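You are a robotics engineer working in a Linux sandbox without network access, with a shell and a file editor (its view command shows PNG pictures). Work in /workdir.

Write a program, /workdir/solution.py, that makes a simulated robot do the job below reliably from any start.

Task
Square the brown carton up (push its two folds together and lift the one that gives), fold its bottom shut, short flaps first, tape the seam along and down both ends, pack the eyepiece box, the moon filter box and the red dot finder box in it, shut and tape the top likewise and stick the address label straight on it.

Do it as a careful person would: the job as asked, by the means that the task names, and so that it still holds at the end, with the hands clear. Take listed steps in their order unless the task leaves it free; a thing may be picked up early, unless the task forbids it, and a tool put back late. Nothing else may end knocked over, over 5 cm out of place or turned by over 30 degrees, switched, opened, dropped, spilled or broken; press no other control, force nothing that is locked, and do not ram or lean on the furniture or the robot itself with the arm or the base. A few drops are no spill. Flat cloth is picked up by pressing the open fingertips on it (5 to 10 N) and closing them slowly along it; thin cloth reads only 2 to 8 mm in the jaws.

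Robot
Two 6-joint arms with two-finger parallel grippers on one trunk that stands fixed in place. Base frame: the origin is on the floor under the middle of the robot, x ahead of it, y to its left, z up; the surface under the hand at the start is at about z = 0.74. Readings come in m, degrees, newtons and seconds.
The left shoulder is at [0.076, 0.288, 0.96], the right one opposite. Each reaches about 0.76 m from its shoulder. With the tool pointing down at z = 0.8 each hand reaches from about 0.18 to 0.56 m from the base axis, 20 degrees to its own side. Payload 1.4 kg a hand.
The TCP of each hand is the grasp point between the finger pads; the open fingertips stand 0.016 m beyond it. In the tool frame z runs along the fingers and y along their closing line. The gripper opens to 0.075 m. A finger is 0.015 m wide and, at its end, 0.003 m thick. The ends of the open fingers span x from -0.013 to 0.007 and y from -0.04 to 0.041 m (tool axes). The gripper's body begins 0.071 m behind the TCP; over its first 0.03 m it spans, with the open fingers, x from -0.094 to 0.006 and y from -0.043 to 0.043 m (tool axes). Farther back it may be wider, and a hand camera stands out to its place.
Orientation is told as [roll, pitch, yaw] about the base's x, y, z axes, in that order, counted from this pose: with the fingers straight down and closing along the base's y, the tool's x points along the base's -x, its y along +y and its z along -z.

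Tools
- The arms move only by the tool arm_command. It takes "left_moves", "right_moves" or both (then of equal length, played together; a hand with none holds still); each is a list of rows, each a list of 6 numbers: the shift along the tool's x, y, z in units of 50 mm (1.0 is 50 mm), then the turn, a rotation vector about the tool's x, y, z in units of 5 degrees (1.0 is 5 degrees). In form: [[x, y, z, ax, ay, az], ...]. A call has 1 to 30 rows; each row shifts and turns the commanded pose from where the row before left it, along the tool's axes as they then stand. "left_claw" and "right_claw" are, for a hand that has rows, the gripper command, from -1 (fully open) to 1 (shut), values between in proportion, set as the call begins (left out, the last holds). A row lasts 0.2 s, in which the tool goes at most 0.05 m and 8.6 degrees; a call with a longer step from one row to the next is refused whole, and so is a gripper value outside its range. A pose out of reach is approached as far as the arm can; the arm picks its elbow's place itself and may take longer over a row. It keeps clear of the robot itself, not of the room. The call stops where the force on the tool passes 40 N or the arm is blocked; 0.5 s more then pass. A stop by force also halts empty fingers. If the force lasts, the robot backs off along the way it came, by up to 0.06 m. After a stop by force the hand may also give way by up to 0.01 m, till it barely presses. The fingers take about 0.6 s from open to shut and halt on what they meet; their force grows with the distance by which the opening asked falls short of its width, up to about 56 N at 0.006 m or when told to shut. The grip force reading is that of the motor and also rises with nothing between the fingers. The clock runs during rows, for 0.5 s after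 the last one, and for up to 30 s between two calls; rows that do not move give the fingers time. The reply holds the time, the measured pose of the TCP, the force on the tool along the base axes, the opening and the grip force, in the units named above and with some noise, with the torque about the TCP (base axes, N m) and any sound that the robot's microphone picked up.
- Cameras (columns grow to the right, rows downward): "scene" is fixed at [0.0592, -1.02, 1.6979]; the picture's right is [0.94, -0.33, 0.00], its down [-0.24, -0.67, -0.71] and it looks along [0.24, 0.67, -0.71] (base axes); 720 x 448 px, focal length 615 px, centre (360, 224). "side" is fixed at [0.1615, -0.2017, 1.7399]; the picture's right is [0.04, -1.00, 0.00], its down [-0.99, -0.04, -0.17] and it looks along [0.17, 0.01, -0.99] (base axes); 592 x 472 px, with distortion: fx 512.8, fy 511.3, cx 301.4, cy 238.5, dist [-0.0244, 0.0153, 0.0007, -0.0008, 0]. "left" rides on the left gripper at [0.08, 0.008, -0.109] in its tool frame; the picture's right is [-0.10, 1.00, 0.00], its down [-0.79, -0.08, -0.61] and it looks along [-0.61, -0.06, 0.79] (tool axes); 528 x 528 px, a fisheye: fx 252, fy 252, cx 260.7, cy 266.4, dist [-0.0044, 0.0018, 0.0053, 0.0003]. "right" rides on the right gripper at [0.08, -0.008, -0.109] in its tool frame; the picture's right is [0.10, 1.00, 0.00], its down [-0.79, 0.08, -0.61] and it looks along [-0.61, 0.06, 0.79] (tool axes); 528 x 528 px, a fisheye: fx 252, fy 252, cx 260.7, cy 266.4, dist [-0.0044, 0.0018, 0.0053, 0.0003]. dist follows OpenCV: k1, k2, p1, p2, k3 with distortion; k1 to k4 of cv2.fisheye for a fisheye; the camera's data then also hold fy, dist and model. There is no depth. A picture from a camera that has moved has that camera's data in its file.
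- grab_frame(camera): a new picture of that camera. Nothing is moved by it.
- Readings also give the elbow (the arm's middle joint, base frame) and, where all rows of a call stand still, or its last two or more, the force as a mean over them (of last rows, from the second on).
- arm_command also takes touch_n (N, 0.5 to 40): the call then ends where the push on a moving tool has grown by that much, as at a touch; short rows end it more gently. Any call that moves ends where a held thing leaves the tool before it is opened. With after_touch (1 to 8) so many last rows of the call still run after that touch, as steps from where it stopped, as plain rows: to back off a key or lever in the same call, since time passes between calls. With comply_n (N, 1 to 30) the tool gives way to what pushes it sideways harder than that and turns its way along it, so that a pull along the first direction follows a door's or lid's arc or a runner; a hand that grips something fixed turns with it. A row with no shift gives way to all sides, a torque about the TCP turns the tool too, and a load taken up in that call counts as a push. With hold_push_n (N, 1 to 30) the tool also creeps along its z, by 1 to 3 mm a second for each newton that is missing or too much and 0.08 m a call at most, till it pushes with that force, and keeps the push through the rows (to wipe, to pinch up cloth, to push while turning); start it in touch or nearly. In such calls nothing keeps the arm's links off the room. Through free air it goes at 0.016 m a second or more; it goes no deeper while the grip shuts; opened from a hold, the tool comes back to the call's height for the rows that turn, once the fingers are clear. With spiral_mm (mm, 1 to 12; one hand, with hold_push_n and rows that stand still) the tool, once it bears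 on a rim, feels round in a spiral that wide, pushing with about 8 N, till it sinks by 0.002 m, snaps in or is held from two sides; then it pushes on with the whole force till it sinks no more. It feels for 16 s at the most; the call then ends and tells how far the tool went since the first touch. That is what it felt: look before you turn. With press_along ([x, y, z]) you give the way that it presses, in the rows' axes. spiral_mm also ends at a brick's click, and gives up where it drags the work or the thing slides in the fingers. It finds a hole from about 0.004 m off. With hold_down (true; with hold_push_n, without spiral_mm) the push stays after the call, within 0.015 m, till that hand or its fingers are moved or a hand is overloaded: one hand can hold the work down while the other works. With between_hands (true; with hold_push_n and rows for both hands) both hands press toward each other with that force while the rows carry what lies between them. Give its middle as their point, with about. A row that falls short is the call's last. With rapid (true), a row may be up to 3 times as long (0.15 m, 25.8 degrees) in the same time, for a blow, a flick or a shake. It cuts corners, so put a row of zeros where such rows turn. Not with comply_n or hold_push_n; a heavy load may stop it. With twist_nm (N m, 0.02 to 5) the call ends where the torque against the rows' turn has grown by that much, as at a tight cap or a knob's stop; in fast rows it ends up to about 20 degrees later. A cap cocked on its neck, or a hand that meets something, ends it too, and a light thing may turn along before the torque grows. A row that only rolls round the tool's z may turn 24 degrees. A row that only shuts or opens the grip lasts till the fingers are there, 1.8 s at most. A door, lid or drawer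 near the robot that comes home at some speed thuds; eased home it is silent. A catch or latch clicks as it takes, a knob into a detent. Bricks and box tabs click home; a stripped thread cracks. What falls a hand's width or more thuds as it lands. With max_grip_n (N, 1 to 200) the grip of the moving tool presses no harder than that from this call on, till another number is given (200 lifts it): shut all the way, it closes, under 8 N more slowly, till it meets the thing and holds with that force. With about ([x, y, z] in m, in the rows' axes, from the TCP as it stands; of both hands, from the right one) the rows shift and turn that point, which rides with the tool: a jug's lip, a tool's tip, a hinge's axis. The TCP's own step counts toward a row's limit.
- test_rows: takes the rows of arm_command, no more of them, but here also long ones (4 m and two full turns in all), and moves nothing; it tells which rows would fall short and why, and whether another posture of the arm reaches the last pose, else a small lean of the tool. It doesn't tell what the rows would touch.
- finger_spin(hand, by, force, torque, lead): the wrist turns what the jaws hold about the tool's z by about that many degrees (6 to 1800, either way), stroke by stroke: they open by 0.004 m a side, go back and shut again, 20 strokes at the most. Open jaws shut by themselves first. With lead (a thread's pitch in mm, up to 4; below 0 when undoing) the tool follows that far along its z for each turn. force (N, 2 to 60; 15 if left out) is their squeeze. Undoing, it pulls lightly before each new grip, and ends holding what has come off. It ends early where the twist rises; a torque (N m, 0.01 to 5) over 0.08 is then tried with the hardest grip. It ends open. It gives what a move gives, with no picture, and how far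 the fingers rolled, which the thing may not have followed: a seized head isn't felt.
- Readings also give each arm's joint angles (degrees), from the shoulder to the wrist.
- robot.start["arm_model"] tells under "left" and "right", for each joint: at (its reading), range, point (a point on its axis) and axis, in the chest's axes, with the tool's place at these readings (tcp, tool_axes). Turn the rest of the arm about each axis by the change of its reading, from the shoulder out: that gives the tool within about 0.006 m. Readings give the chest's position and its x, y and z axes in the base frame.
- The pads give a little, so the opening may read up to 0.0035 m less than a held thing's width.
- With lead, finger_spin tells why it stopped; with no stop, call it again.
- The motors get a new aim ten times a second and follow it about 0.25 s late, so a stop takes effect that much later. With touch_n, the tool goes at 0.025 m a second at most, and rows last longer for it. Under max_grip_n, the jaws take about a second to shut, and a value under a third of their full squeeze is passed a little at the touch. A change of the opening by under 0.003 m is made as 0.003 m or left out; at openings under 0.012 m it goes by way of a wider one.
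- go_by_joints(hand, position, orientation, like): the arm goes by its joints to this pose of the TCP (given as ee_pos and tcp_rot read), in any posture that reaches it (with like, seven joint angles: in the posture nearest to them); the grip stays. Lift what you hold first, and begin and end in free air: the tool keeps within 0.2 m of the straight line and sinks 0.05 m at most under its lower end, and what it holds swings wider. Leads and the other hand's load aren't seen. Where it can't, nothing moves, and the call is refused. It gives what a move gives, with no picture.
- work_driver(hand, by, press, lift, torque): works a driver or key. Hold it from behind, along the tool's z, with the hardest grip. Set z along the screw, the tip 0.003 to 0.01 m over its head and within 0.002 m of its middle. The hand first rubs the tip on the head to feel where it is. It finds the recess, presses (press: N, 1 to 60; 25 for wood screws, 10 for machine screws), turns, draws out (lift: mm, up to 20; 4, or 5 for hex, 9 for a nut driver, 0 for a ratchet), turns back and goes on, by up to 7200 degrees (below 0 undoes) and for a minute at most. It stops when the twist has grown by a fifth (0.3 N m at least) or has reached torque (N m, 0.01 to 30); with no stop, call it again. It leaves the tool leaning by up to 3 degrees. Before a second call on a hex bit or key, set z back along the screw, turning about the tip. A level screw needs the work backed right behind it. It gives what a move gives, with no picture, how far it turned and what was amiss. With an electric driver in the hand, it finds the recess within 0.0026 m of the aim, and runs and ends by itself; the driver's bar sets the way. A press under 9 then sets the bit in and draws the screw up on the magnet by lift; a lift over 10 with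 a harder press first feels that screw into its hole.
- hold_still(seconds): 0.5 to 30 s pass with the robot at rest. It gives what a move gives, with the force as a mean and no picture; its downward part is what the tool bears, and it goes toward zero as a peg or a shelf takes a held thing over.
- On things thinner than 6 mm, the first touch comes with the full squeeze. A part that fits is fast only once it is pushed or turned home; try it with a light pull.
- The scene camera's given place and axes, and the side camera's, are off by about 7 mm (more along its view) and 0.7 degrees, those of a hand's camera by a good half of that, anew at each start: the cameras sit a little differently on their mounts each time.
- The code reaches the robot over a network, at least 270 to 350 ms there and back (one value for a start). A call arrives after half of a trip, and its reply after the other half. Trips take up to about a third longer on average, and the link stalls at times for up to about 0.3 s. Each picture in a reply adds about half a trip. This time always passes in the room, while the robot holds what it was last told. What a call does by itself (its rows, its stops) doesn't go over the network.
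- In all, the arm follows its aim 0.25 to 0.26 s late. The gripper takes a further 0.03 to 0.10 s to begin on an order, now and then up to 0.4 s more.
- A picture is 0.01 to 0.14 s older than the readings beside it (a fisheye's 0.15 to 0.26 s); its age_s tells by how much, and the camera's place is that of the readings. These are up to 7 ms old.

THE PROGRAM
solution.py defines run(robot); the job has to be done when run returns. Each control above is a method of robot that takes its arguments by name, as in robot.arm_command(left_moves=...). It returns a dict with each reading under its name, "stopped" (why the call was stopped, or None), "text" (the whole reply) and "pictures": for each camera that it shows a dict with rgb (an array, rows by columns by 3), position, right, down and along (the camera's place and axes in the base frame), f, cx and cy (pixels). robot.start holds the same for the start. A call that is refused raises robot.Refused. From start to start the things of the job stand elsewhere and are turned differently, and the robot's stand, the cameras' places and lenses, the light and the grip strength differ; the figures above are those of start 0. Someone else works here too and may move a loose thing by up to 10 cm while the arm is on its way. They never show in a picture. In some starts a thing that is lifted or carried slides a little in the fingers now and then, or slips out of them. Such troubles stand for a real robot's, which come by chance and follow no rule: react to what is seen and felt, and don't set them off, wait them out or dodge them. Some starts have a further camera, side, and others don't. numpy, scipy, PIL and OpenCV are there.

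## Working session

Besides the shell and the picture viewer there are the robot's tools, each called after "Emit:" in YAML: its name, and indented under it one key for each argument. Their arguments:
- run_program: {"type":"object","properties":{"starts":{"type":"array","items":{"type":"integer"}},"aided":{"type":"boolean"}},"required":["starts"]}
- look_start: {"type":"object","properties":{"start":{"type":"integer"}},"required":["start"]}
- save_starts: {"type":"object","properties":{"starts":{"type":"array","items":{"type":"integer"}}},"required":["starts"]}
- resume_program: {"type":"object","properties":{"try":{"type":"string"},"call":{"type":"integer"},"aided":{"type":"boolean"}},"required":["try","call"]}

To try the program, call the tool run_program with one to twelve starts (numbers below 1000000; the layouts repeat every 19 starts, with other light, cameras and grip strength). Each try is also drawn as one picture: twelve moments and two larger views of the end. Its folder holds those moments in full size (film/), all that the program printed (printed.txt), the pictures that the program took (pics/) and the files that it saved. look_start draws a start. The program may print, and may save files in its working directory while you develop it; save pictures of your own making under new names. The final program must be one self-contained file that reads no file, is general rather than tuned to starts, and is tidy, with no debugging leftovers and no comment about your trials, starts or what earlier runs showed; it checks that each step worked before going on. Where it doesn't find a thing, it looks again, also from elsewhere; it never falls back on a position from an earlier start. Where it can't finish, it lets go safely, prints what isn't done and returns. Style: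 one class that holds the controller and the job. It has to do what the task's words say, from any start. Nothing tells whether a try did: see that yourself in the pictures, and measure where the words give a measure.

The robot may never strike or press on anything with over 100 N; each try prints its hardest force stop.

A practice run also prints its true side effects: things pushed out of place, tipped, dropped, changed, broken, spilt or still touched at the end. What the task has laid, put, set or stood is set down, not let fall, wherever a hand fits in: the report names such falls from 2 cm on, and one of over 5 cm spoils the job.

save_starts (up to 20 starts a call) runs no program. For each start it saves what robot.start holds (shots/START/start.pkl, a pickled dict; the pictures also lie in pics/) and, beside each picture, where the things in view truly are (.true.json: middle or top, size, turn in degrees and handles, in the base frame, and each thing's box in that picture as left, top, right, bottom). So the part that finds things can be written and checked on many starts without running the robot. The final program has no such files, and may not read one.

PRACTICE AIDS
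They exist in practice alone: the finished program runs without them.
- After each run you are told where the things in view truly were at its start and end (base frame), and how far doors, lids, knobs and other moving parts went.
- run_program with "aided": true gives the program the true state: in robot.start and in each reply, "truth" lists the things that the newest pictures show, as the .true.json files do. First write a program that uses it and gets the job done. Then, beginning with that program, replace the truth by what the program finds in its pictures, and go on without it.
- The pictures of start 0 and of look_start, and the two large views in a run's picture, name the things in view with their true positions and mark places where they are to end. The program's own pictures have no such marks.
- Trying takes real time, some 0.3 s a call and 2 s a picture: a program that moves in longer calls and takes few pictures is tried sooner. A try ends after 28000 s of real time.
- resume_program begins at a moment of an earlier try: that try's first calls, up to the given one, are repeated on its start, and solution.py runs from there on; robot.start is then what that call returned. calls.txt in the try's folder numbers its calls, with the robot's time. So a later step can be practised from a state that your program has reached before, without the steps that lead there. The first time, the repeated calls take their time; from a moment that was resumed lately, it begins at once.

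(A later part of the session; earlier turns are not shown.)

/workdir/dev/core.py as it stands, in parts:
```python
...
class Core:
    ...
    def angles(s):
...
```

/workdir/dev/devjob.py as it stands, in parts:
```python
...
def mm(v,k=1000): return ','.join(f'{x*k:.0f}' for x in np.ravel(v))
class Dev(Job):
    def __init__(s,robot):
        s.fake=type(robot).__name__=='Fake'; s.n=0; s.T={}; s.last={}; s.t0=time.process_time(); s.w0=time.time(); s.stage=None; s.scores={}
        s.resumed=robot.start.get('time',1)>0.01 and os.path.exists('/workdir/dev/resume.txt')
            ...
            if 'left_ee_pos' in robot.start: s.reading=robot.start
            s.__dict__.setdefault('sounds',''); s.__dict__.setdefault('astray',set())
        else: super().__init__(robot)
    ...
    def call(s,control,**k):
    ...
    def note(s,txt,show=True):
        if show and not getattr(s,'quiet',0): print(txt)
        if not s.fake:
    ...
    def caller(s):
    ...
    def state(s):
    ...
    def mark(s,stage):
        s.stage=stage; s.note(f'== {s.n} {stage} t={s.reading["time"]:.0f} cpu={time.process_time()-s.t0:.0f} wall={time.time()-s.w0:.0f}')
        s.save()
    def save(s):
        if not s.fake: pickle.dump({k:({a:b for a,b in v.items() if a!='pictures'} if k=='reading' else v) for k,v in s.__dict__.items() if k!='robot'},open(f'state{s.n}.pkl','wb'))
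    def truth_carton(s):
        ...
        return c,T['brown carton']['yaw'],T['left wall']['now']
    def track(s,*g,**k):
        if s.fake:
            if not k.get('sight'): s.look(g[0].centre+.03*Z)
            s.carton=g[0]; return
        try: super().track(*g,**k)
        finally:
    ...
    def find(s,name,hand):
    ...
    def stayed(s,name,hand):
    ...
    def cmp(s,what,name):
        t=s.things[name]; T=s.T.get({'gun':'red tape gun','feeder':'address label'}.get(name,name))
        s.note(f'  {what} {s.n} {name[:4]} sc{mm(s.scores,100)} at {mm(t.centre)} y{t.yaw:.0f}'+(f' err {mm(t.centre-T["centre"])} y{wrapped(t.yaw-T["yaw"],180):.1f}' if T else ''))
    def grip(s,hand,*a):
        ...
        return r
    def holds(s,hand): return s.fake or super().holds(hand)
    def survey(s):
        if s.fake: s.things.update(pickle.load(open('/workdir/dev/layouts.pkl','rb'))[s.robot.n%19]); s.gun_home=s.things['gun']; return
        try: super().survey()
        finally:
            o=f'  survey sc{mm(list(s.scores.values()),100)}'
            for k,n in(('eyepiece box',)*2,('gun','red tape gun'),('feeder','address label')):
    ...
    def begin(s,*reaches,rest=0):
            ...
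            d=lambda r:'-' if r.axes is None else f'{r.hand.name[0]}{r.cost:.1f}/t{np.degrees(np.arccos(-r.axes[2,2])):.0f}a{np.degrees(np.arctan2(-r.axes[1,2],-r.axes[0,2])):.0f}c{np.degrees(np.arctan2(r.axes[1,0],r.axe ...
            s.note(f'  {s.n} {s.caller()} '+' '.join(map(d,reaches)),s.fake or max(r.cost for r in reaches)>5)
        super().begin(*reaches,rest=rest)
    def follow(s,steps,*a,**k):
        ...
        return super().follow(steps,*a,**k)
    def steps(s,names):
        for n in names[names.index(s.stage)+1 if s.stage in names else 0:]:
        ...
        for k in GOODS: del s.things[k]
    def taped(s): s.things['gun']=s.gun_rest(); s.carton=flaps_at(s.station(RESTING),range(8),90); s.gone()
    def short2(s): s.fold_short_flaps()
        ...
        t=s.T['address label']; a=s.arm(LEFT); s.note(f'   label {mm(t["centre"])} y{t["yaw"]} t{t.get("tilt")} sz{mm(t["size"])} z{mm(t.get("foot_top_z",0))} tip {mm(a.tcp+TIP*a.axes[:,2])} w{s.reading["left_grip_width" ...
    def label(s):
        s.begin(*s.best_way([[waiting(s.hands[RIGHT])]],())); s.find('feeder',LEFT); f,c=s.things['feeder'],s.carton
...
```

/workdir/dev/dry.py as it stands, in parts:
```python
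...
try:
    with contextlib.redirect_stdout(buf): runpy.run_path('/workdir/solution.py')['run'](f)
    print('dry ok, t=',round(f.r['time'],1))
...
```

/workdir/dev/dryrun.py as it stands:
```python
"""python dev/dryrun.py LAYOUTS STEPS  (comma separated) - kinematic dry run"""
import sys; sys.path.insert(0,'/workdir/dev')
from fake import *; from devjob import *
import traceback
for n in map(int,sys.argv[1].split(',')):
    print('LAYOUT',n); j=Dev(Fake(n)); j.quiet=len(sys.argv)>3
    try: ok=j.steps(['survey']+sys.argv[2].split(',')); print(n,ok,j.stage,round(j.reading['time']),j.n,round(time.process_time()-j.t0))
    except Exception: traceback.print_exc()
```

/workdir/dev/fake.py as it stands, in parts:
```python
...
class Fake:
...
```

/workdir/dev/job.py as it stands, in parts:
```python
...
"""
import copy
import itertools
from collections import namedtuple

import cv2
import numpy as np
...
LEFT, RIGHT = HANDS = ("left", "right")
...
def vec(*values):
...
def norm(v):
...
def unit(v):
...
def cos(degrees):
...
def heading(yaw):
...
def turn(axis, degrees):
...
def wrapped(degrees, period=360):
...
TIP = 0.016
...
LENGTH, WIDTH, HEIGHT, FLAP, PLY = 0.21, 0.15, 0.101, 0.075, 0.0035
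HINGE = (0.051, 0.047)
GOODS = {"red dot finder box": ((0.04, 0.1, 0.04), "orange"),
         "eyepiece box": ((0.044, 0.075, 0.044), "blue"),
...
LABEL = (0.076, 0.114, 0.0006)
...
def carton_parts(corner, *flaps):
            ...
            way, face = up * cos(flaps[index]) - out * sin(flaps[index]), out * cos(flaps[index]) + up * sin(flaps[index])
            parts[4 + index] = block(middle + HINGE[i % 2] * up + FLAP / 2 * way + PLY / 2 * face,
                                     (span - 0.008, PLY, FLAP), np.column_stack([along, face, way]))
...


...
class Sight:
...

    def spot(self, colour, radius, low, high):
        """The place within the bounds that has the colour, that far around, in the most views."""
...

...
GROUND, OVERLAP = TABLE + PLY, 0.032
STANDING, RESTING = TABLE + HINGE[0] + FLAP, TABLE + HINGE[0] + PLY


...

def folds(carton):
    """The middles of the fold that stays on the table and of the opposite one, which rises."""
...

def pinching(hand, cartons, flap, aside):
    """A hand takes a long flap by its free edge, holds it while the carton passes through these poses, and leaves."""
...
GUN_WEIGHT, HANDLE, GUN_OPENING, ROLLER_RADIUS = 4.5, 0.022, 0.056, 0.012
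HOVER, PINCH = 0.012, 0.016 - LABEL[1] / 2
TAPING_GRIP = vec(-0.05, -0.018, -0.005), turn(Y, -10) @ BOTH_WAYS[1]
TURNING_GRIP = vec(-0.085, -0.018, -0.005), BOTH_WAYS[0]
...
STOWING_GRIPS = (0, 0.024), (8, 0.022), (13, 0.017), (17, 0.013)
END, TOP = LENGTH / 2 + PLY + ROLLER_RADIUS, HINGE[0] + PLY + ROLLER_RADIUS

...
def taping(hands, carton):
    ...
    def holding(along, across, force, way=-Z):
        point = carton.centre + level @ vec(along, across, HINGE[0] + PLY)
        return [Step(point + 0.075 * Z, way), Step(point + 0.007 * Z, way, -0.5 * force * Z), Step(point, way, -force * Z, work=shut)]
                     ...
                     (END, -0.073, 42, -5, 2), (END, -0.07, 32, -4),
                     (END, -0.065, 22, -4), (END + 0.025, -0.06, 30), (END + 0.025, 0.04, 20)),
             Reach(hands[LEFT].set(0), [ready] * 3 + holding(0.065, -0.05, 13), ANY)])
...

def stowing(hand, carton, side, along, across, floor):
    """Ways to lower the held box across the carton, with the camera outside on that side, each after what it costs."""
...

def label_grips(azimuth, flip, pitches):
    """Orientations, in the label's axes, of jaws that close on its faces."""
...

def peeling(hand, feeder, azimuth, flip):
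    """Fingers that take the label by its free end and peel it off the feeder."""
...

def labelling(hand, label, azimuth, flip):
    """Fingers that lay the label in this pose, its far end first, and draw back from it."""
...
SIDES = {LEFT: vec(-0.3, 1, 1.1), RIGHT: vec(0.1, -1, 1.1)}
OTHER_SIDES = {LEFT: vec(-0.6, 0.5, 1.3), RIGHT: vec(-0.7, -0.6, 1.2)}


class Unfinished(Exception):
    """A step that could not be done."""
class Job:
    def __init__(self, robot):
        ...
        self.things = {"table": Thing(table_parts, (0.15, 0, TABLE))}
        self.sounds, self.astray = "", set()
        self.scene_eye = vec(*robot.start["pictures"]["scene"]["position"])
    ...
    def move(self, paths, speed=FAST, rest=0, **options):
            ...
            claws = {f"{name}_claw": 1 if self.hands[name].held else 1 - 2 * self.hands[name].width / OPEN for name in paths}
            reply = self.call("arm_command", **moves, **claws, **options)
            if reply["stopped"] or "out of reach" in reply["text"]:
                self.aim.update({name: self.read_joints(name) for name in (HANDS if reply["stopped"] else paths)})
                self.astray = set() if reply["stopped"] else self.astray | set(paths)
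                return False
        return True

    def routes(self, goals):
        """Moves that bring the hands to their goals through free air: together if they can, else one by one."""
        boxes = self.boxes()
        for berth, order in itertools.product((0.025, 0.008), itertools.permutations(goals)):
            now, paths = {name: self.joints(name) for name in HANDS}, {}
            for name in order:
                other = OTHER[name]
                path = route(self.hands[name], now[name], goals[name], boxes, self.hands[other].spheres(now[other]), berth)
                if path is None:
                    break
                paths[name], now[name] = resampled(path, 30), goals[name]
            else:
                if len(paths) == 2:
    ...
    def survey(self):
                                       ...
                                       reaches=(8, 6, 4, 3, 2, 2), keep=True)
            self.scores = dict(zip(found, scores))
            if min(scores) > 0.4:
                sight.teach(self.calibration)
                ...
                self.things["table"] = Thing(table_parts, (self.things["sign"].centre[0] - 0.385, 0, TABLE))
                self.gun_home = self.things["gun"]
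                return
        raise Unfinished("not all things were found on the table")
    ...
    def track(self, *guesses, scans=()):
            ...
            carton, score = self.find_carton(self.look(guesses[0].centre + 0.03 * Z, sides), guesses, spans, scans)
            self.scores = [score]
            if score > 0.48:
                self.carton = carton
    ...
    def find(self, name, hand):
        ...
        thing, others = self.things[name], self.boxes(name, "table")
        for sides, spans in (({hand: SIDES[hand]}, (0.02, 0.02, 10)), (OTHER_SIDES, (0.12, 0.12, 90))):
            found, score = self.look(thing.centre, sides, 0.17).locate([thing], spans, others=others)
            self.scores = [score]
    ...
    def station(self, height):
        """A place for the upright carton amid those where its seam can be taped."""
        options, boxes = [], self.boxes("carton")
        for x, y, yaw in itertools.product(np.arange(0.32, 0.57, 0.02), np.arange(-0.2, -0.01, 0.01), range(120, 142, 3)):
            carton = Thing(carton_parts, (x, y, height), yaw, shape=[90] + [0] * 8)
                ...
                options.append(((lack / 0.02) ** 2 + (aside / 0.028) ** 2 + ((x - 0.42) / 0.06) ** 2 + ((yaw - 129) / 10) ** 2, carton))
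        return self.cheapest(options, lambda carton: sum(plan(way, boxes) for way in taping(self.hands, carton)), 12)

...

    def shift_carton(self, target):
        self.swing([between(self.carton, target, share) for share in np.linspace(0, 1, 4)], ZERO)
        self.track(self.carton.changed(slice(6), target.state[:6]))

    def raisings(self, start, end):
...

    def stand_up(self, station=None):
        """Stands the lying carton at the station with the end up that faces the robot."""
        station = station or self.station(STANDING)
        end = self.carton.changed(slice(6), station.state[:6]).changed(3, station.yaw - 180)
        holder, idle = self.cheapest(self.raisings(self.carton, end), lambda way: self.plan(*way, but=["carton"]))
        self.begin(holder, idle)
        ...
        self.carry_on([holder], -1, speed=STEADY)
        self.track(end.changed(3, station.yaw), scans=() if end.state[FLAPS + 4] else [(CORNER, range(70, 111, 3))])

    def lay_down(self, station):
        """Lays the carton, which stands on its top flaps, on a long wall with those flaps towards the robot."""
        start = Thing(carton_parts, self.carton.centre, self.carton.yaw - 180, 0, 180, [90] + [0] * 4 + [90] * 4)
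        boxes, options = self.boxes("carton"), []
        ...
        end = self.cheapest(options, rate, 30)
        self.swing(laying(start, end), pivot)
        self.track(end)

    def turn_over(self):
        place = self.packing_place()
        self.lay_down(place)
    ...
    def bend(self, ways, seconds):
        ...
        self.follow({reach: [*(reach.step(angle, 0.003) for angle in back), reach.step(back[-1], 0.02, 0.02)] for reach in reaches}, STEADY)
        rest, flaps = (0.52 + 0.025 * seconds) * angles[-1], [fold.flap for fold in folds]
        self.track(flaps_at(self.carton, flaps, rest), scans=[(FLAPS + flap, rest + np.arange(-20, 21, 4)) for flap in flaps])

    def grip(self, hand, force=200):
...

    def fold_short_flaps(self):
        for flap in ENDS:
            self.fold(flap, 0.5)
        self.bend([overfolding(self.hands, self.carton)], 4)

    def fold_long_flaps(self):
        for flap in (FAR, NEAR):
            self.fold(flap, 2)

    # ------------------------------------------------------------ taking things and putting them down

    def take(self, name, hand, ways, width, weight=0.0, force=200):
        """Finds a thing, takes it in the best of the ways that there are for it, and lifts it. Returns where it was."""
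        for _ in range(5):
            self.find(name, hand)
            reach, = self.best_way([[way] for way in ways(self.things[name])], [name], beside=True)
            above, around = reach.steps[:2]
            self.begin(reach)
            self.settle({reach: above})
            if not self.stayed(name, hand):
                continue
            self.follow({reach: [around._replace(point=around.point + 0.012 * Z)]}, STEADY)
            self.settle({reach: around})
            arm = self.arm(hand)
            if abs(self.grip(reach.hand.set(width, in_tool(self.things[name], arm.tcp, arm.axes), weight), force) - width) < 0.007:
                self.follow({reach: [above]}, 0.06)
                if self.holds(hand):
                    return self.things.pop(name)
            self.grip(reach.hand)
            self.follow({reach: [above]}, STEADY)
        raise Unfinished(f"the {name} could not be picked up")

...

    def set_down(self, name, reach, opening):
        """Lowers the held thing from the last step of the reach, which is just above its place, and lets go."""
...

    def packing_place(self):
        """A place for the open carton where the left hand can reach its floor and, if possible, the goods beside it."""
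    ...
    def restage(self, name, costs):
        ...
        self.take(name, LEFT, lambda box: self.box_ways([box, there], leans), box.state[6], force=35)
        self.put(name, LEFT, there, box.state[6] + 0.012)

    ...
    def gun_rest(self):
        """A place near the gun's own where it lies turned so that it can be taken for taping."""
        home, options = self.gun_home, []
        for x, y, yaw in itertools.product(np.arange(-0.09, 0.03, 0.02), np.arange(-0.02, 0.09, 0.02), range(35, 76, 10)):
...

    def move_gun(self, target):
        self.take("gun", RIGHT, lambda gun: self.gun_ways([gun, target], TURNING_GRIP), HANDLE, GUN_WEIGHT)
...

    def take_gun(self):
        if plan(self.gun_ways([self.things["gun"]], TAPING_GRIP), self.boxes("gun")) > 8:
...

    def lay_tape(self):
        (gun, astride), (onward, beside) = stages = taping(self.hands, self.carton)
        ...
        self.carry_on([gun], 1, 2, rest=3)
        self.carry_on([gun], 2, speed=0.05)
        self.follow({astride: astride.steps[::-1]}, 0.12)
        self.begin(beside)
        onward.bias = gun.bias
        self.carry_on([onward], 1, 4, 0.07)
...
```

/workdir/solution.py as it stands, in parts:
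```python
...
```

```bash
cd /workdir; cp -r src /tmp/src_066; cat > /tmp/e.py <<'E'
import sys; sys.path.insert(0,'/workdir/tools')
from ed import *
sub('a','from collections import namedtuple\n','from collections import namedtuple\nfrom functools import partial\n')
sub('b','HINGE = (0.051, 0.047)\n','HINGE, LID = (0.051, 0.047), 0.0527\n')
sub('b','FLAP / 2 * way + PLY / 2 * face,','FLAP / 2 * way + PLY / 2 * cos(flaps[index]) * out,')
sub('e','TABLE + HINGE[0] + PLY\n','TABLE + LID\n')
sub('e','HINGE[0] + PLY + ROLLER_RADIUS','LID + ROLLER_RADIUS')
sub('e','vec(along, across, HINGE[0] + PLY)','vec(along, across, LID)')
sub('e','(END + 0.025, -0.06, 30), (END + 0.025, 0.04, 20)),','(END + 0.02, -0.06, 36), (END + 0.02, 0.02, 42)),')
sub('e','HOVER, PINCH = 0.012, 0.016 - LABEL[1] / 2\n','HOVER, PINCH = 0.012, vec(0, 0.016 - LABEL[1] / 2, 0)\n')
swap('e','def pinch','')
swap('e','def label_grips','''
def label_grip(azimuth, flip):
    """An orientation, in the label's axes, of jaws that close on its faces."""
    return turn(Z, azimuth) @ turn(Y, flip) @ np.column_stack([-X, Z, Y])


def by_free_end(hand, label, grip, places, pitches, work=()):
    """Fingers at places (back, up) from the label's free end, which they bend up by one of the pitches."""
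    steps = [Step(label.centre + label.axes @ (PINCH - back * grip[:, 2] + up * Z), twist=label.axes, work=work) for back, up in places]
    return Reach(hand, steps, leaning(X, -pitches, grip), ((pitches - pitches[0]) / 25) ** 2, TIP * Z, 0.008)
''')
swap('e','def peeling','''
def peeling(hand, feeder, grip):
    return by_free_end(hand.set(0.036), feeder, grip, ((0.04, 0), (0, 0), (0.002, 0.022), (0.025, 0.1)), np.arange(10, 46, 5), feeder.boxes[1:])
''')
swap('e','def labelling','''
def labelling(hand, label, grip):
    """Fingers that lay the label down, its far end first, and draw back from it."""
    return by_free_end(hand.set(0), label, grip, ((-0.005, 0.11), (-0.005, 0.05), (-0.002, 0.028), (0, 0.016), (0.035, 0.018), (0.06, 0.06)),
                       np.arange(20, 46, 5))
''')
# ---- control
sub('f','''            reply = self.call("arm_command", **moves, **claws, **options)
            if reply["stopped"] or "out of reach" in reply["text"]:
                self.aim.update({name: self.read_joints(name) for name in (HANDS if reply["stopped"] else paths)})
                self.astray = set() if reply["stopped"] else self.astray | set(paths)
                return False
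        return True
''','''            reply = self.call("arm_command", **moves, **claws, **options)
            ended = reply["stopped"] or "out of reach" in reply["text"]
            if ended:
                self.aim.update({name: self.read_joints(name) for name in (HANDS if reply["stopped"] else paths)})
                self.astray = set() if reply["stopped"] else self.astray | set(paths)
            self.check_hold(reply["stopped"] or first + 31 >= len(ticks))
            if ended:
                return False
        return True

    def check_hold(self, at_rest):
        """Ends the step if the load has slipped out of the fingers, and notes that it lies somewhere below them."""
        if self.load and self.reading[f"{self.load.hand}_grip_width"] < self.hands[self.load.hand].width - 0.008:
            (name, hand, origin, opening), self.load = self.load, None
            arm = self.arm(hand)
            self.things[name] = origin.changed(slice(2), (arm.tcp + arm.axes @ self.hands[hand].held.centre)[:2])
            self.hands[hand] = self.hands[hand].set(opening)
            raise Unfinished(f"the {name} slipped out of the fingers")
''')
sub('f','self.check_hold(reply["stopped"] or first + 31 >= len(ticks))','self.check_hold()')
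sub('f','def check_hold(self, at_rest)','def check_hold(self)')
sub('f','''class Unfinished(Exception):''','''Load = namedtuple("Load", "name hand origin opening")


class Unfinished(Exception):''')
sub('f','OTHER_SIDES = {LEFT: vec(-0.6, 0.5, 1.3), RIGHT: vec(-0.7, -0.6, 1.2)}\n\n\n','OTHER_SIDES = {LEFT: vec(-0.6, 0.5, 1.3), RIGHT: vec(-0.7, -0.6, 1.2)}\n\n')
sub('f','self.sounds, self.astray = "", set()','self.sounds, self.astray, self.load, self.gun_home = "", set(), None, None')
sub('f','                self.gun_home = self.things["gun"]\n','')
sub('f','            self.scores = dict(zip(found, scores))\n','')
sub('f','            self.scores = [score]\n','',0)
sub('f','        self.scores = [score]\n','',0)
swap('f','def track','''
    def track(self, *guesses, scans=(), instead=None, sides=SIDES, away=0.21):
        """Finds the carton near one of the guesses, or else as it is instead; scans holds (index, values) for unsure angles."""
        self.carton = guesses[0]
        for spans, sides in (((0.035, 0.035, 10), sides), ((0.16, 0.16, 35), OTHER_SIDES)):
            sight = self.look(guesses[0].centre + 0.03 * Z, sides, away)
            found = [self.find_carton(sight, guesses, spans, scans)] + ([self.find_carton(sight, [instead], spans, ())] if instead else [])
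            carton, score = max(found, key=lambda pair: pair[1])
            if score > 0.48:
                self.carton = carton
                return sight
        raise Unfinished("the carton was lost from sight")
''')
sub('f','''(OTHER_SIDES, (0.12, 0.12, 90))):
            found, score = self.look(thing.centre, sides, 0.17).locate([thing], spans, others=others)''','''(OTHER_SIDES, (0.13, 0.13, 90))):
            spread = ON_TABLE + (0, 0, 0.004 * (name in GOODS and len(sides) > 1), 0)
            found, score = self.look(thing.centre, sides, 0.17).locate([thing], spans, spread, others)''')
sub('c','''    def spot(self''','''    def redder(self, points, beside, normal):
        """By how much all points of a face are redder than those beside them, in the view that shows that best."""
        contrasts = [0.0]
        for view in self.views:
            if unit(view.eye - points[0]) @ normal > 0.15 and view.sees(np.vstack([points, beside])).all():
                inner, outer = (np.log(sample(view.rgb, view.project(each)) + 10.0) @ vec(1, 0, -1) for each in (points, beside))
                contrasts.append(inner.min() - np.median(outer))
        return max(contrasts)

    def spot(self''')
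# ---- job
sub('g','''    def shift_carton(self, target):
        self.swing([between(self.carton, target, share) for share in np.linspace(0, 1, 4)], ZERO)
        self.track(self.carton.changed(slice(6), target.state[:6]))
''','''    def taping_cost(self, carton):
        return sum(plan(way, self.boxes("carton")) for way in taping(self.hands, carton))

    def bring_to_station(self):
        """Shifts the upright carton, in several goes if need be, till its seam can be taped."""
        def poses(share):
            return [between(self.carton, station, part) for part in np.linspace(0, share, 4)]

        for _ in range(4):
            if (cost := self.taping_cost(self.carton)) < 7:
                return
            station = self.station(self.carton.centre[2])
            if cost < self.taping_cost(station) + 4:
                return
            share = self.cheapest([(12 * (1 - share), share) for share in (1, 0.7, 0.5, 0.3)], lambda share: min(
                plan(squeezing(self.hands, poses(share), ZERO, follow), self.boxes("carton")) for follow in (1, 0.4)))
            self.swing(poses(share), ZERO)
            self.track(poses(share)[-1])
        raise Unfinished("the carton could not be brought to where it can be taped")
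''')
sub('g','''lambda carton: sum(plan(way, boxes) for way in taping(self.hands, carton)), 12)''','self.taping_cost, 12)')
sub('g','''        options, boxes = [], self.boxes("carton")
        for x, y, yaw in itertools.product(np.arange(0.32, 0.57''','''        options = []
        for x, y, yaw in itertools.product(np.arange(0.32, 0.57''')
sub('g','''    def stand_up(self, station=None):
        """Stands the lying carton at the station with the end up that faces the robot."""
        station = station or self.station(STANDING)
        end = self.carton.changed(slice(6), station.state[:6]).changed(3, station.yaw - 180)
''','''    def stand_up(self, choose_place):
        """Stands the lying carton at a place with the end up that faces the robot."""
        if not self.lies():
            return
        start, station = self.carton, choose_place()
        end = start.changed(slice(6), station.state[:6]).changed(3, station.yaw - 180)
''')
sub('g','''        self.track(end.changed(3, station.yaw), scans=() if end.state[FLAPS + 4] else [(CORNER, range(70, 111, 3))])
''','''        self.track(end.changed(3, station.yaw), scans=() if end.state[FLAPS + 4] else [(CORNER, range(70, 111, 3))], instead=start)
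        if self.lies():
            raise Unfinished("the carton did not stand up")

    def lies(self):
        return self.carton.state[5] == 90
''')
sub('g','''    def lay_down(self, station):
        """Lays the carton, which stands on its top flaps, on a long wall with those flaps towards the robot."""
''','''    def lay_down(self):
        """Lays the carton, which stands on its top flaps, on a long wall with those flaps towards the robot."""
        if self.lies():
            return
        standing, station = self.carton, self.packing_place()
''')
sub('g','''        self.swing(laying(start, end), pivot)
        self.track(end)
''','''        self.swing(laying(start, end), pivot)
        self.track(end, instead=standing)
        if not self.lies():
            raise Unfinished("the carton did not lie down")
''')
swap('g','def turn_over','')
sub('g','''scans=[(FLAPS + flap, rest + np.arange(-20, 21, 4)) for flap in flaps])''','''scans=[(FLAPS + flap, np.arange(min(angles[0], rest - 20), rest + 21, 4)) for flap in flaps])''')
sub('g','''        rest, flaps = (0.52 + 0.025 * seconds) * angles[-1], [fold.flap for fold in folds]
        self.track(flaps_at(self.carton, flaps, rest), scans=''','''        rest, flaps = (0.52 + 0.025 * seconds) * angles[-1], [fold.flap for fold in folds]
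        self.track(flaps_at(self.carton, flaps, rest),
                   scans=''')
swap('g','def fold','''
    def fold(self, flaps, least, seconds):
        """Folds each of the flaps that is not yet at the least angle."""
        for flap in flaps:
            if self.carton.state[FLAPS + flap] < least:
                self.bend([folding(self.hands, self.carton, name, flap) for name in HANDS], seconds)
                self.check_flaps([flap], least)

    def check_flaps(self, flaps, least):
        if min(self.carton.state[FLAPS + flap] for flap in flaps) < least:
            raise Unfinished("a flap sprang back")
''')
swap('g','def fold_short_flaps','''
    def fold_short_flaps(self):
        self.fold(ENDS, 30, 0.5)
        self.bend([overfolding(self.hands, self.carton)], 4)
        self.check_flaps(ENDS, 72)
''')
swap('g','def fold_long_flaps','''
    def fold_long_flaps(self):
        self.fold((FAR, NEAR), 39, 2)
''')
swap('g','def take','''
    def take(self, name, hand, ways, width, weight=0.0, force=200):
        """Finds a thing, takes it in the best of the ways that there are for it, and lifts it."""
        self.find(name, hand)
        reach, = self.best_way([[way] for way in ways(self.things[name])], [name], beside=True)
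        above, around = reach.steps[:2]
        self.begin(reach)
        self.settle({reach: above})
        if not self.stayed(name, hand):
            raise Unfinished(f"the {name} is no longer where it was")
        self.follow({reach: [around._replace(point=around.point + 0.012 * Z)]}, STEADY)
        self.settle({reach: around})
        arm = self.arm(hand)
        if abs(self.grip(reach.hand.set(width, in_tool(self.things[name], arm.tcp, arm.axes), weight), force) - width) > 0.007:
            self.grip(reach.hand)
            self.follow({reach: [above]}, STEADY)
            raise Unfinished(f"the fingers missed the {name}")
        self.load = Load(name, hand, self.things.pop(name), reach.hand.width)
        self.follow({reach: [above]}, 0.06)
''')
swap('g','def holds','')
swap('g','def set_down','''
    def set_down(self, reach, opening):
        """Lowers the load from the last step of the reach, which is just above its place, and lets go."""
        holding, last = reach.hand, reach.steps[-1]
        self.hands[holding.name] = holding.set(holding.width, holding.held)
        self.follow({reach: [last._replace(point=last.point - HOVER * Z)]})
        self.grip(holding.set(opening))
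        self.things[self.load.name], self.load = holding.held.posed(last.point - HOVER * Z, last.twist).changed([4, 5], 0), None
        self.follow({reach: reach.steps[::-1]}, 0.12)
''')
swap('g','def put','''
    def put(self, target):
        reach = placing(self.hands[self.load.hand], [raised(target, 0.06), raised(target, HOVER)])
        self.begin(reach)
        self.settle({reach: reach.steps[0]})
        self.carry_on([reach], 1, speed=STEADY)
        self.set_down(reach, self.load.opening)

    def park(self, *names):
        self.begin(*self.best_way([[waiting(self.hands[name]) for name in names]], (), len(names) == 1))
''')
sub('g','self.put(name, LEFT, there, box.state[6] + 0.012)','self.put(there)')
swap('g','def stow','''
    def stow(self, name):
        width, side = GOODS[name][0][0], far_side(self.carton)
        self.park(RIGHT)
        costs = {grip: self.stowing_cost(name, self.carton, side, grip) for grip in STOWING_GRIPS}
        if self.taking_cost(name, [self.things[name]], costs, self.carton) > min(costs.values()) + 7:
            self.restage(name, costs)
        self.take(name, LEFT, lambda box: self.box_ways([box], costs), width, force=35)
        reach = self.cheapest(stowing(self.hands[LEFT], self.carton, side, *STOWAGE[name]), lambda reach: self.plan(reach, beside=True))
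        self.begin(reach)
        self.settle({reach: reach.steps[0]})
        if not self.stayed("carton", LEFT):
            raise Unfinished("the carton is no longer where it was")
        self.settle({reach: reach.steps[1]}, STEADY)
        self.carry_on([reach], 2, speed=0.06)
        if self.where(reach, reach.steps[2])[2] > reach.steps[2].point[2] + 0.025:
            self.follow({reach: reach.steps[1::-1]}, STEADY)
            raise Unfinished(f"the {name} caught on its way into the carton")
        self.set_down(reach, width + 0.006)
        self.things.pop(name)
        self.track(self.carton, sides={LEFT: SIDES[LEFT]})
''')
swap('g','def pack','')
sub('g','home, options = self.gun_home, []','home, options = self.gun_home or self.things["gun"], []')
swap('g','def move_gun','''
    def take_gun(self, grip, *targets):
        self.take("gun", RIGHT, lambda gun: self.gun_ways([gun, *targets], grip), HANDLE, GUN_WEIGHT)
        self.gun_home = self.gun_home or self.load.origin

    def move_gun(self, target):
        self.take_gun(TURNING_GRIP, target)
        self.put(target)

    def return_gun(self):
        if self.gun_home:
            self.move_gun(self.gun_home)
            self.find("gun", RIGHT)
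            gun = self.things["gun"]
            if norm(gun.centre - self.gun_home.centre) > 0.025 or abs(wrapped(gun.yaw - self.gun_home.yaw)) > 15:
                raise Unfinished("the gun is not back in its place")
''')
import re
p=path('g'); s=open(p).read(); i=s.index('    def take_gun(self):'); k=s.index('    def lay_tape'); open(p,'w').write(s[:i]+s[k:])
sub('g','''        self.carry_on([gun], 2, speed=0.05)
''','''        self.carry_on([gun], 2, speed=0.05)
        if "rip" not in self.sounds:
            raise Unfinished("the tape did not take")
''')
swap('g','def tape','''
    def taped(self):
        """Whether the tape shows along the seam and down both ends."""
        shut = flaps_at(self.carton, range(4), 90)
        sight = self.track(shut, scans=[(FLAPS + flap, range(90, 39, -10)) for flap in (FAR, NEAR)],
                           sides={**SIDES, LEFT: heading(shut.yaw) + 0.65 * Z}, away=0.27)
        spots = [(along, LID, Z) for along in np.linspace(-0.09, 0.09, 7)]
        spots += [(end * (LENGTH / 2 + PLY), LID - down, end * X) for end in (-1, 1) for down in (0.015, 0.025, 0.035)]
        for along, up, normal in spots:
            points = self.carton.centre + vec(*[(along, across, up) for across in (-0.011, 0.011, -0.046, 0.046)]) @ self.carton.axes.T
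            if sight.redder(points[:2], points[2:], self.carton.axes @ normal) < 0.13:
                return False
        self.carton = flaps_at(self.carton, range(4), 90)
        return True

    def tape(self):
        self.fold_long_flaps()
        self.bring_to_station()
        if plan(self.gun_ways([self.things["gun"]], TAPING_GRIP), self.boxes("gun")) > 8:
            self.move_gun(self.gun_rest())
        self.take_gun(TAPING_GRIP)
        self.lay_tape()
        self.put(self.load.origin)
        if not self.taped():
            raise Unfinished("the tape does not run all the way")
''')
swap('g','def label','''
    def label_ways(self):
        """The best grip on the label, and the best place for the label on the top: along the seam and mostly on one flap."""
        def rate(option):
            grip, goal = option
            return (plan([peeling(self.hands[LEFT], self.things["feeder"], grip)], self.boxes("feeder"))
                    + plan([labelling(self.hands[LEFT], goal, grip)], self.boxes()))

        carton = self.carton
        goals = [Thing(solid, carton.centre + carton.axes @ vec(0, aside, LID + LABEL[2]), carton.yaw + 90, shape=LABEL, colour="white")
                 for aside in (0.024, -0.024)]
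        return self.cheapest([((azimuth / 25) ** 2, (label_grip(azimuth, flip), goal))
                              for azimuth in range(-60, 46, 15) for flip in (0, 180) for goal in goals], rate, 32)

    def shows_label(self, label, sight):
        spots = label.centre + vec(*itertools.product((-0.025, 0, 0.025), (-0.01, 0.015, 0.04), [0.001])) @ label.axes.T
        return sight.share(spots, "white", self.boxes("feeder", "carton")) > 0.3

    def peel_label(self, grip):
        feeder = self.things["feeder"]
        peeler, = self.best_way([[peeling(self.hands[LEFT], feeder, grip)]], ["feeder"], beside=True)
        self.begin(peeler)
        self.settle({peeler: peeler.steps[0]})
        if not self.stayed("feeder", LEFT):
            raise Unfinished("the label feeder is no longer where it was")
        self.settle({peeler: peeler.steps[1]})
        label = Thing(solid, ZERO, shape=LABEL, colour="white")
        self.grip(peeler.hand.set(0, in_tool(label, PINCH - TIP * grip[:, 2], grip)))
        self.load = Load("label", LEFT, self.held(LEFT), 0.02)
        self.carry_on([peeler], 2)

    def held(self, hand):
        """The thing in the hand, where it is now."""
        arm, held = self.arm(hand), self.hands[hand].held
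        return held.posed(arm.tcp + arm.axes @ held.centre, arm.axes @ held.axes)

    def press(self, label, places):
        """Presses on the label at these places along it, and stays on the last."""
        presser, = self.best_way([[pressing(self.hands[RIGHT], label, places, 8)]], beside=True)
        self.begin(presser)
        self.carry_on([presser], 1, -1)

    def stick_label(self):
        self.park(RIGHT)
        self.find("feeder", LEFT)
        grip, goal = self.label_ways()
        self.peel_label(grip)
        layer, = self.best_way([[labelling(self.hands[LEFT], goal, grip)]], (), beside=True)
        layer.hand = self.hands[LEFT]
        self.begin(layer)
        self.settle({layer: layer.steps[0]})
        if self.shows_label(self.things["feeder"], self.glance([LEFT])):
            self.grip(layer.hand.set(0.02))
            self.load = None
            raise Unfinished("the label stayed on its feeder")
        if not self.stayed("carton", LEFT):
            raise Unfinished("the carton is no longer where it was")
        layer.axes = goal.axes.T @ turn(Z, wrapped(goal.yaw - self.held(LEFT).yaw, 180)) @ goal.axes @ layer.axes
        self.carry_on([layer], 1, 4)
        self.press(goal, (0.045, 0.026, 0.007))
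        self.grip(layer.hand.set(0.014))
        self.load = None
        self.carry_on([layer], 4, 5)
        self.carry_on([layer], 5, speed=STEADY)
        self.park(LEFT)
        self.withdraw({RIGHT: 0.02 * Z})
        self.press(goal, (-0.012, -0.03, -0.047))
        self.withdraw({RIGHT: 0.04 * Z})
        self.label = goal

    def check_label(self):
        sight = self.track(self.carton)
        label, score = sight.locate([self.label], (0.04, 0.04, 20))
        if score < 0.45 or abs(wrapped(label.yaw - self.carton.yaw - 90, 180)) > 5:
            raise Unfinished("the label is not straight on the carton")

    # ------------------------------------------------------------ the whole job

    def let_go(self):
        """Takes the hands off the work and puts a load back where it came from."""
        self.withdraw({name: 0.035 * Z - 0.02 * self.arm(name).axes[:, 2] for name in HANDS})
        if self.load:
            self.put(self.load.origin)

    def steps(self):
        def shutting(end):
            return [(f"fold the short {end} flaps", self.fold_short_flaps), (f"fold the long {end} flaps", self.fold_long_flaps),
                    (f"tape the {end}", self.tape)]

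        return [("find the things", self.survey), ("square the carton up", self.square),
                ("stand it bottom up", partial(self.stand_up, partial(self.station, STANDING))), *shutting("bottom"),
                ("lay it down", self.lay_down), ("stand it on its bottom", partial(self.stand_up, self.packing_place)),
                *((f"pack the {name}", partial(self.stow, name)) for name in STOWAGE),
                ("bring it to where it can be taped", self.bring_to_station), *shutting("top"),
                ("put the tape gun back", self.return_gun), ("stick the label on", self.stick_label),
                ("check the label", self.check_label), ("take the hands away", partial(self.park, *HANDS))]

    def do(self, words, step):
        """Tries a step till it works, a few times at most, and says whether it did."""
        for attempt in range(5):
            try:
                if attempt and "carton" in self.things:
                    self.track(self.carton, scans=[(FLAPS + flap, self.carton.state[FLAPS + flap] + np.arange(-48, 1, 4))
                                                   for flap in range(4) if self.carton.state[FLAPS + flap] > 20])
                step()
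                return True
            except Unfinished as trouble:
                print(f"Trying to {words}: {trouble}.")
            with contextlib.suppress(Unfinished):
                self.let_go()
        return False

    def run(self):
        steps = self.steps()
        while steps and self.do(*steps[0]):
            del steps[0]
        if steps:
            with contextlib.suppress(Unfinished):
                self.park(*HANDS)
            print("Not done: " + "; ".join(words for words, _ in steps) + ".")


def run(robot):
    Job(robot).run()
''')
sub('a','import copy\n','import contextlib\nimport copy\n')
# ---- dev
p='/workdir/dev/devjob.py'; s=open(p).read(); s=s[:s.index('    def steps(s,names)')]
s=s.replace("s.scores={}","s.scores=[]").replace("s.__dict__.setdefault('sounds',''); s.__dict__.setdefault('astray',set())","s.__dict__.setdefault('load',None)")
s=s.replace("""            if not k.get('sight'): s.look(g[0].centre+.03*Z)
            s.carton=g[0]; return
        try: super().track(*g,**k)""","""            s.carton=g[0]; s.look(g[0].centre+.03*Z,k.get('sides',SIDES),k.get('away',.21)); return
        s.scores=[]
        try: return super().track(*g,**k)""")
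s=s.replace("    def holds(s,hand): return s.fake or super().holds(hand)\n","""    def check_hold(s):
        if not s.fake: super().check_hold()
    def find_carton(s,*a):
        r=super().find_carton(*a); s.scores.append(r[1]); return r
    def sight(s,views):
        t=super().sight(views); loc=t.locate; fit=t.fit
        def locate(*a,**k): r=loc(*a,**k); s.located=r; return r
        t.locate=locate; return t
    def taped(s):
        if s.fake: s.track(s.carton); return True
        red=Sight.redder; L=[]
        def spy(*a): L.append(red(*a)); return 1
        Sight.redder=spy; c=s.carton
        try: super().taped()
        finally: Sight.redder=red
        s.note('  taped '+mm(L,100)); return min(L)>.13
    def lay_tape(s):
        if s.fake: s.robot.heard='rip'
        super().lay_tape()
    def shows_label(s,label,sight):
        if s.fake: return False
        r=super().shows_label(label,sight); s.note(f'  shows {r}'); return r
    def check_label(s):
        if s.fake: return
        try: super().check_label()
        finally:
            t=s.T['address label'] if 'address label' in s.T else None; l,sc=s.located
            s.note(f'  label sc{sc:.2f} skew {wrapped(l.yaw-s.carton.yaw-90,180):.1f} at {mm((l.centre-s.carton.centre)@s.carton.axes)}'+(f' true skew {wrapped(t["yaw"]-s.T["brown carton"]["yaw"]-90,180):.1f} z{mm(t["foot_top_z"])}' if t else ''))
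""")
s=s.replace("sc{mm(s.scores,100)} at {mm(t.centre)} y{t.yaw:.0f}'+(","sc{s.located[1]*100:.0f} at {mm(t.centre)} y{t.yaw:.0f}'+(")
s=s.replace("o=f'  survey sc{mm(list(s.scores.values()),100)}'","o='  survey'").replace("; s.gun_home=s.things['gun']; return","; return")
s=s.replace("if k!='robot'}","if k not in('robot','located')}")
s=s.replace("s.note(f'== {s.n} {stage} t=","s.note(f'== {s.n} {stage} t=")
s+='''    def go(s,first=None,last=99):
        """steps by index, from the one after the saved stage"""
        S=s.steps(); first=(s.stage+1 if isinstance(s.stage,int) else 0) if first is None else first
        for i in range(first,min(last+1,len(S))):
            try:
                if not s.do(*S[i]): s.note(f'UNFINISHED {i} {S[i][0]}'); return False
            except Exception as e:
                import traceback; s.note(traceback.format_exc(),False); s.note(f'CRASH {i}: {e!r} at '+' < '.join(f'{f.name}:{f.lineno}' for f in traceback.extract_tb(e.__traceback__)[::-1][:4])); return False
            s.mark(i)
        return True
    def let_go(s):
        s.note(f'  let go at {s.n}',False)
        if s.fake: raise KeyError('dry')
        super().let_go()
    def swing(s,cartons,pivot):
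        s.note(f'  swing to {mm(cartons[-1].centre)} y{cartons[-1].yaw:.0f}'); super().swing(cartons,pivot)
    def fix(s,i,v): s.carton=s.carton.changed(i,v)
'''
open(p,'w').write(s)
E
python /tmp/e.py; python dev/build.py; cat dev/fake.py; cat tools/dry.sh dev/build.py
```

```text
"""Kinematic stand-in for the robot."""
import sys,pickle,glob,json; sys.path.insert(0,'/workdir/dev')
from job import *
class Fake:
    class Refused(Exception): pass
    def __init__(s,n):
        s.n=n; s.start=pickle.load(open(f'/workdir/shots/{n%19}/start.pkl','rb')); s.pics=s.start['pictures']; s.r=dict(s.start); s.rows=0; s.calls=0
        s.P={h:(vec(*s.r[h+'_ee_pos']),Rotation.from_euler('xyz',s.r[h+'_tcp_rot'],degrees=True).as_matrix()@TOOL_DOWN) for h in HANDS}
    def rep(s):
        r=dict(s.r); r['pictures']={}; r['stopped']=None; r['text']=''
        for h,(p,R) in s.P.items(): r[h+'_ee_pos']=list(p); r[h+'_tcp_rot']=list(Rotation.from_matrix(R@TOOL_DOWN).as_euler('xyz',degrees=True))
        return r
    def arm_command(s,**k):
        for h in HANDS:
            rows=k.get(h+'_moves',[]); assert len(rows)<=30
            for row in rows:
                p,R=s.P[h]; row=np.array(row); m=3 if k.get('rapid') else 1; assert norm(row[:3])<=1.0001*m and norm(row[3:])*5<=8.6*m,row
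                s.P[h]=(p+R@row[:3]*.05,R@Rotation.from_rotvec(np.radians(row[3:]*5)).as_matrix())
            if h+'_claw' in k: assert -1<=k[h+'_claw']<=1; s.r[h+'_grip_width']=(1-k[h+'_claw'])*OPEN/2
        s.r['time']+=0.85+0.2*max(len(k.get(h+'_moves',[])) for h in s.P); s.calls+=1
        return s.rep()
    def hold_still(s,seconds): s.r['time']+=seconds; return s.rep()
    def grab_frame(s,camera): s.r['time']+=.5; r=s.rep(); r['pictures']={camera:s.pics[camera]}; return r
#!/bin/sh
# dry.sh LAYOUTS_A LAYOUTS_B STEPS [width]
cd /workdir; python dev/dryrun.py $1 $3 > /tmp/o1 2>&1 &
python dev/dryrun.py $2 $3 > /tmp/o2 2>&1; wait
cat /tmp/o1 /tmp/o2 | grep -v "^==" | tr '\n' ' ' | sed -E 's/LAYOUT/\n/g; s/  */ /g; s#/t[0-9]+a-?[0-9]+c-?[0-9]+##g; s/ [0-9]+ ([a-z_]{3,6}) ([lr][0-9i])/ \1 \2/g' | cut -c1-${4:-300}
import glob,sys
def build(out='/workdir/dev/job.py'):
    open(out,'w').write(''.join(open(f).read() for f in sorted(glob.glob('/workdir/src/*.py'))))
if __name__=='__main__': build(*sys.argv[1:])
```

```bash
cd /workdir; cat > /tmp/e.py <<'E'
import sys; sys.path.insert(0,'/workdir/tools')
from ed import *
swap('g','def label_ways','''
    def label_place(self, aside):
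        """The label on the top, along the seam and mostly on one flap."""
        return Thing(solid, self.carton.centre + self.carton.axes @ vec(0, aside, LID + LABEL[2]), self.carton.yaw + 90, shape=LABEL, colour="white")

    def label_way(self):
        """The best grip on the label and the best side of the seam for it."""
        def rate(option):
            return (plan([peeling(self.hands[LEFT], self.things["feeder"], option[0])], self.boxes("feeder"))
                    + plan([labelling(self.hands[LEFT], self.label_place(option[1]), option[0])], self.boxes()))

        return self.cheapest([((azimuth / 25) ** 2, (label_grip(azimuth, flip), aside))
                              for azimuth in range(-60, 46, 15) for flip in (0, 180) for aside in (0.024, -0.024)], rate, 32)
''')
swap('g','def stick_label','''
    def hover_label(self, goal, grip):
        layer, = self.best_way([[labelling(self.hands[LEFT], goal, grip)]], ())
        layer.hand = self.hands[LEFT]
        self.begin(layer)
        return layer

    def stick_label(self):
        self.park(RIGHT)
        self.find("feeder", LEFT)
        grip, aside = self.label_way()
        self.peel_label(grip)
        self.hover_label(self.label_place(aside), grip)
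        if self.shows_label(self.things["feeder"], self.track(self.carton, sides={RIGHT: SIDES[RIGHT]})):
            self.grip(self.hands[LEFT].set(0.02))
            self.load = None
            raise Unfinished("the label stayed on its feeder")
        goal = self.label_place(aside)
        layer = self.hover_label(goal, grip)
        self.settle({layer: layer.steps[0]})
        layer.axes = turn(Z, wrapped(goal.yaw - self.held(LEFT).yaw, 180)) @ layer.axes
        self.carry_on([layer], 1, 4)
        self.press(goal, (0.045, 0.026, 0.007))
        self.grip(layer.hand.set(0.014))
        layer.hand, self.load = self.hands[LEFT], None
        self.carry_on([layer], 4, 5)
        self.carry_on([layer], 5, speed=STEADY)
        self.withdraw({RIGHT: 0.02 * Z})
        self.park(LEFT)
        self.press(goal, (-0.012, -0.03, -0.047))
        self.withdraw({RIGHT: 0.04 * Z})
''')
sub('g','label, score = sight.locate([self.label], (0.04, 0.04, 20))','label, score = sight.locate([self.label_place(0)], (0.05, 0.05, 20))')
sub('dev/fake.py',"r['text']=''","r['text']=''; r['heard']='rip'")
sub('dev/devjob.py',"""    def lay_tape(s):
        if s.fake: s.robot.heard='rip'
        super().lay_tape()
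""","")
sub('dev/devjob.py',"t=super().sight(views); loc=t.locate; fit=t.fit\n","t=super().sight(views); loc=t.locate\n")
open('/workdir/dev/dryrun.py','w').write('''"""python dev/dryrun.py LAYOUTS [LAST] - kinematic dry run"""
import sys; sys.path.insert(0,'/workdir/dev')
from fake import *; from devjob import *
for n in map(int,sys.argv[1].split(',')):
    print('LAYOUT',n); j=Dev(Fake(n)); ok=j.go(0,int(sys.argv[2]) if len(sys.argv)>2 else 99); print('->',ok,j.stage,round(j.reading['time']),j.n,round(time.process_time()-j.t0),flush=True)
''')
sub('dev/devjob.py',"s.note(f'  {s.n} {s.caller()} '+' '.join(map(d,reaches)),s.fake or max(r.cost for r in reaches)>5)","s.note(f'  {s.n} {s.caller()} '+' '.join(map(d,reaches)),99>max(r.cost for r in reaches)>(4 if s.fake else 7))")
E
python /tmp/e.py; python dev/build.py; grep -n "def caller" -A4 dev/devjob.py | head -6; time tools/dry.sh 0,1,2,3,4,5,6,7,8,9 10,11,12,13,14,15,16,17,18 99 420
```

```text
34:    def caller(s):
35-        f=sys._getframe(1); o=[]
36-        while f: o.append(f.f_code.co_name); f=f.f_back
37-        return [n for n in o if n not in('caller','state','call','move','follow','carry_on','<genexpr>','withdraw','begin','<dictcomp>')][0][:6]
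38-    def state(s):
Still running in the background as job /tmp/bash_jobs.1000/24616e2647b8 (pid 10244).
```

```bash
tail -n +7 /tmp/bash_jobs.1000/24616e2647b8/stdout; cat /tmp/bash_jobs.1000/24616e2647b8/stderr
```

```text
 0 push_f l4.1 r2.6 Trying to square the carton up: there is no place where the hands can get at the work. CRASH 1: KeyError('dry') at let_go:154 < do:2063 < go:147 -> False 0 35 19 7 
 1 push_f l14.8 r5.7 Trying to square the carton up: there is no place where the hands can get at the work. CRASH 1: KeyError('dry') at let_go:154 < do:2063 < go:147 -> False 0 35 19 9 
 2 stand_ l4.1 r0.5 swing to 490,-120,818 y-80 swing to 380,-90,793 y126 swing l10.2 r2.7 -> True 18 799 497 78 
 3 stand_ l6.1 r0.6 bend r4.0 l0.0 bend l0.1 r6.2 swing to 490,-120,818 y-80 swing to 400,-100,793 y126 -> True 18 833 493 97 
 4 swing to 490,-120,818 y-80 peel_l l4.5 -> True 18 776 483 59 
 5 swing to 490,-120,818 y-80 swing to 420,-120,793 y123 swing l5.2 r2.2 lay_ta l18.0 peel_l l5.3 -> True 18 799 501 133 
 6 push_f l4.0 r4.1 overbe l0.3 r4.9 swing to 490,-180,818 y-80 swing to 420,-160,793 y123 lay_ta l14.4 -> True 18 794 508 123 
 7 push_f l3.9 r4.2 stand_ l4.8 r0.2 bend r7.9 l0.0 bend l8.0 r5.0 swing to 535,-120,818 y-80 swing l1.2 r9.6 take l4.2 Trying to bring it to where it can be taped: there is no place where the hands can get at the work. CRASH 11: KeyError('dry') at let_go:154 < do:2063 < go:147 -> False 10 497 305 107 
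 8 swing to 490,-120,818 y-80 -> True 18 777 483 53 
 9 swing to 490,-120,818 y-80 swing to 400,-120,793 y123 swing l4.1 r1.3 lay_ta l7.0 -> True 18 780 495 128 
 10 push_f l4.9 r2.3 bend r4.1 l0.0 swing to 490,-180,818 y-70 take l4.5 swing to 420,-180,793 y120 lay_ta l27.0 -> True 18 800 500 158 
 11 bend r4.5 l0.0 bend l0.1 r10.6 swing to 490,-120,818 y-70 swing to 460,-80,793 y132 swing l3.9 r18.3 lay_ta l8.3 press r6.2 -> True 18 832 505 140 
 12 stand_ l4.2 r0.2 swing to 490,-120,818 y-80 swing to 420,-80,793 y129 -> True 18 824 495 84 
 13 overbe l0.3 r5.0 swing to 490,-120,818 y-80 swing to 420,-60,793 y132 peel_l l5.0 -> True 18 831 502 63 
 14 overbe l0.5 r5.7 bend l0.0 r4.5 swing to 475,-140,818 y-90 take l6.6 swing to 360,-90,793 y126 swing l5.0 r1.0 peel_l l5.0 -> True 18 837 528 73 
 15 push_f l4.1 r4.0 Trying to square the carton up: there is no place where the hands can get at the work. CRASH 1: KeyError('dry') at let_go:154 < do:2063 < go:147 -> False 0 32 19 7 
 16 swing to 490,-120,818 y-80 peel_l l6.4 -> True 18 821 493 57 
 17 overbe l0.4 r9.2 swing to 490,-120,818 y-80 swing to 400,-120,793 y123 lay_ta l7.0 -> True 18 810 515 129 
 18 swing to 490,-120,818 y-80 take l4.2 swing to 400,-70,793 y129 -> True 18 795 506 68 

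real	13m19.808s
user	25m58.014s
sys	0m16.302s
```

```bash
cd /workdir; cat > /tmp/e.py <<'E'
import sys; sys.path.insert(0,'/workdir/tools')
from ed import *
sub('dev/devjob.py',"if show and not getattr(s,'quiet',0): print(txt)","if show and (s.fake or txt.startswith(('UNFIN','CRASH','  label'))): print(txt)")
sub('dev/devjob.py',"""    def let_go(s):
        s.note(f'  let go at {s.n}',False)""","""    def let_go(s):
        e=sys.exc_info()[1]; s.note(f'  let go at {s.n}',False)
        if not s.fake: print('   at',s.n)""")
open('/workdir/solution.py','w').write('''import sys; sys.path.insert(0,'/workdir/dev')
from devjob import *
def run(robot):
    j=Dev(robot); j.go(); print('stage',j.stage,'calls',j.n,'cpu',round(time.process_time()-j.t0),'wall',round(time.time()-j.w0))
''')
E
python /tmp/e.py; python dev/build.py
```

```text
(no output)
```

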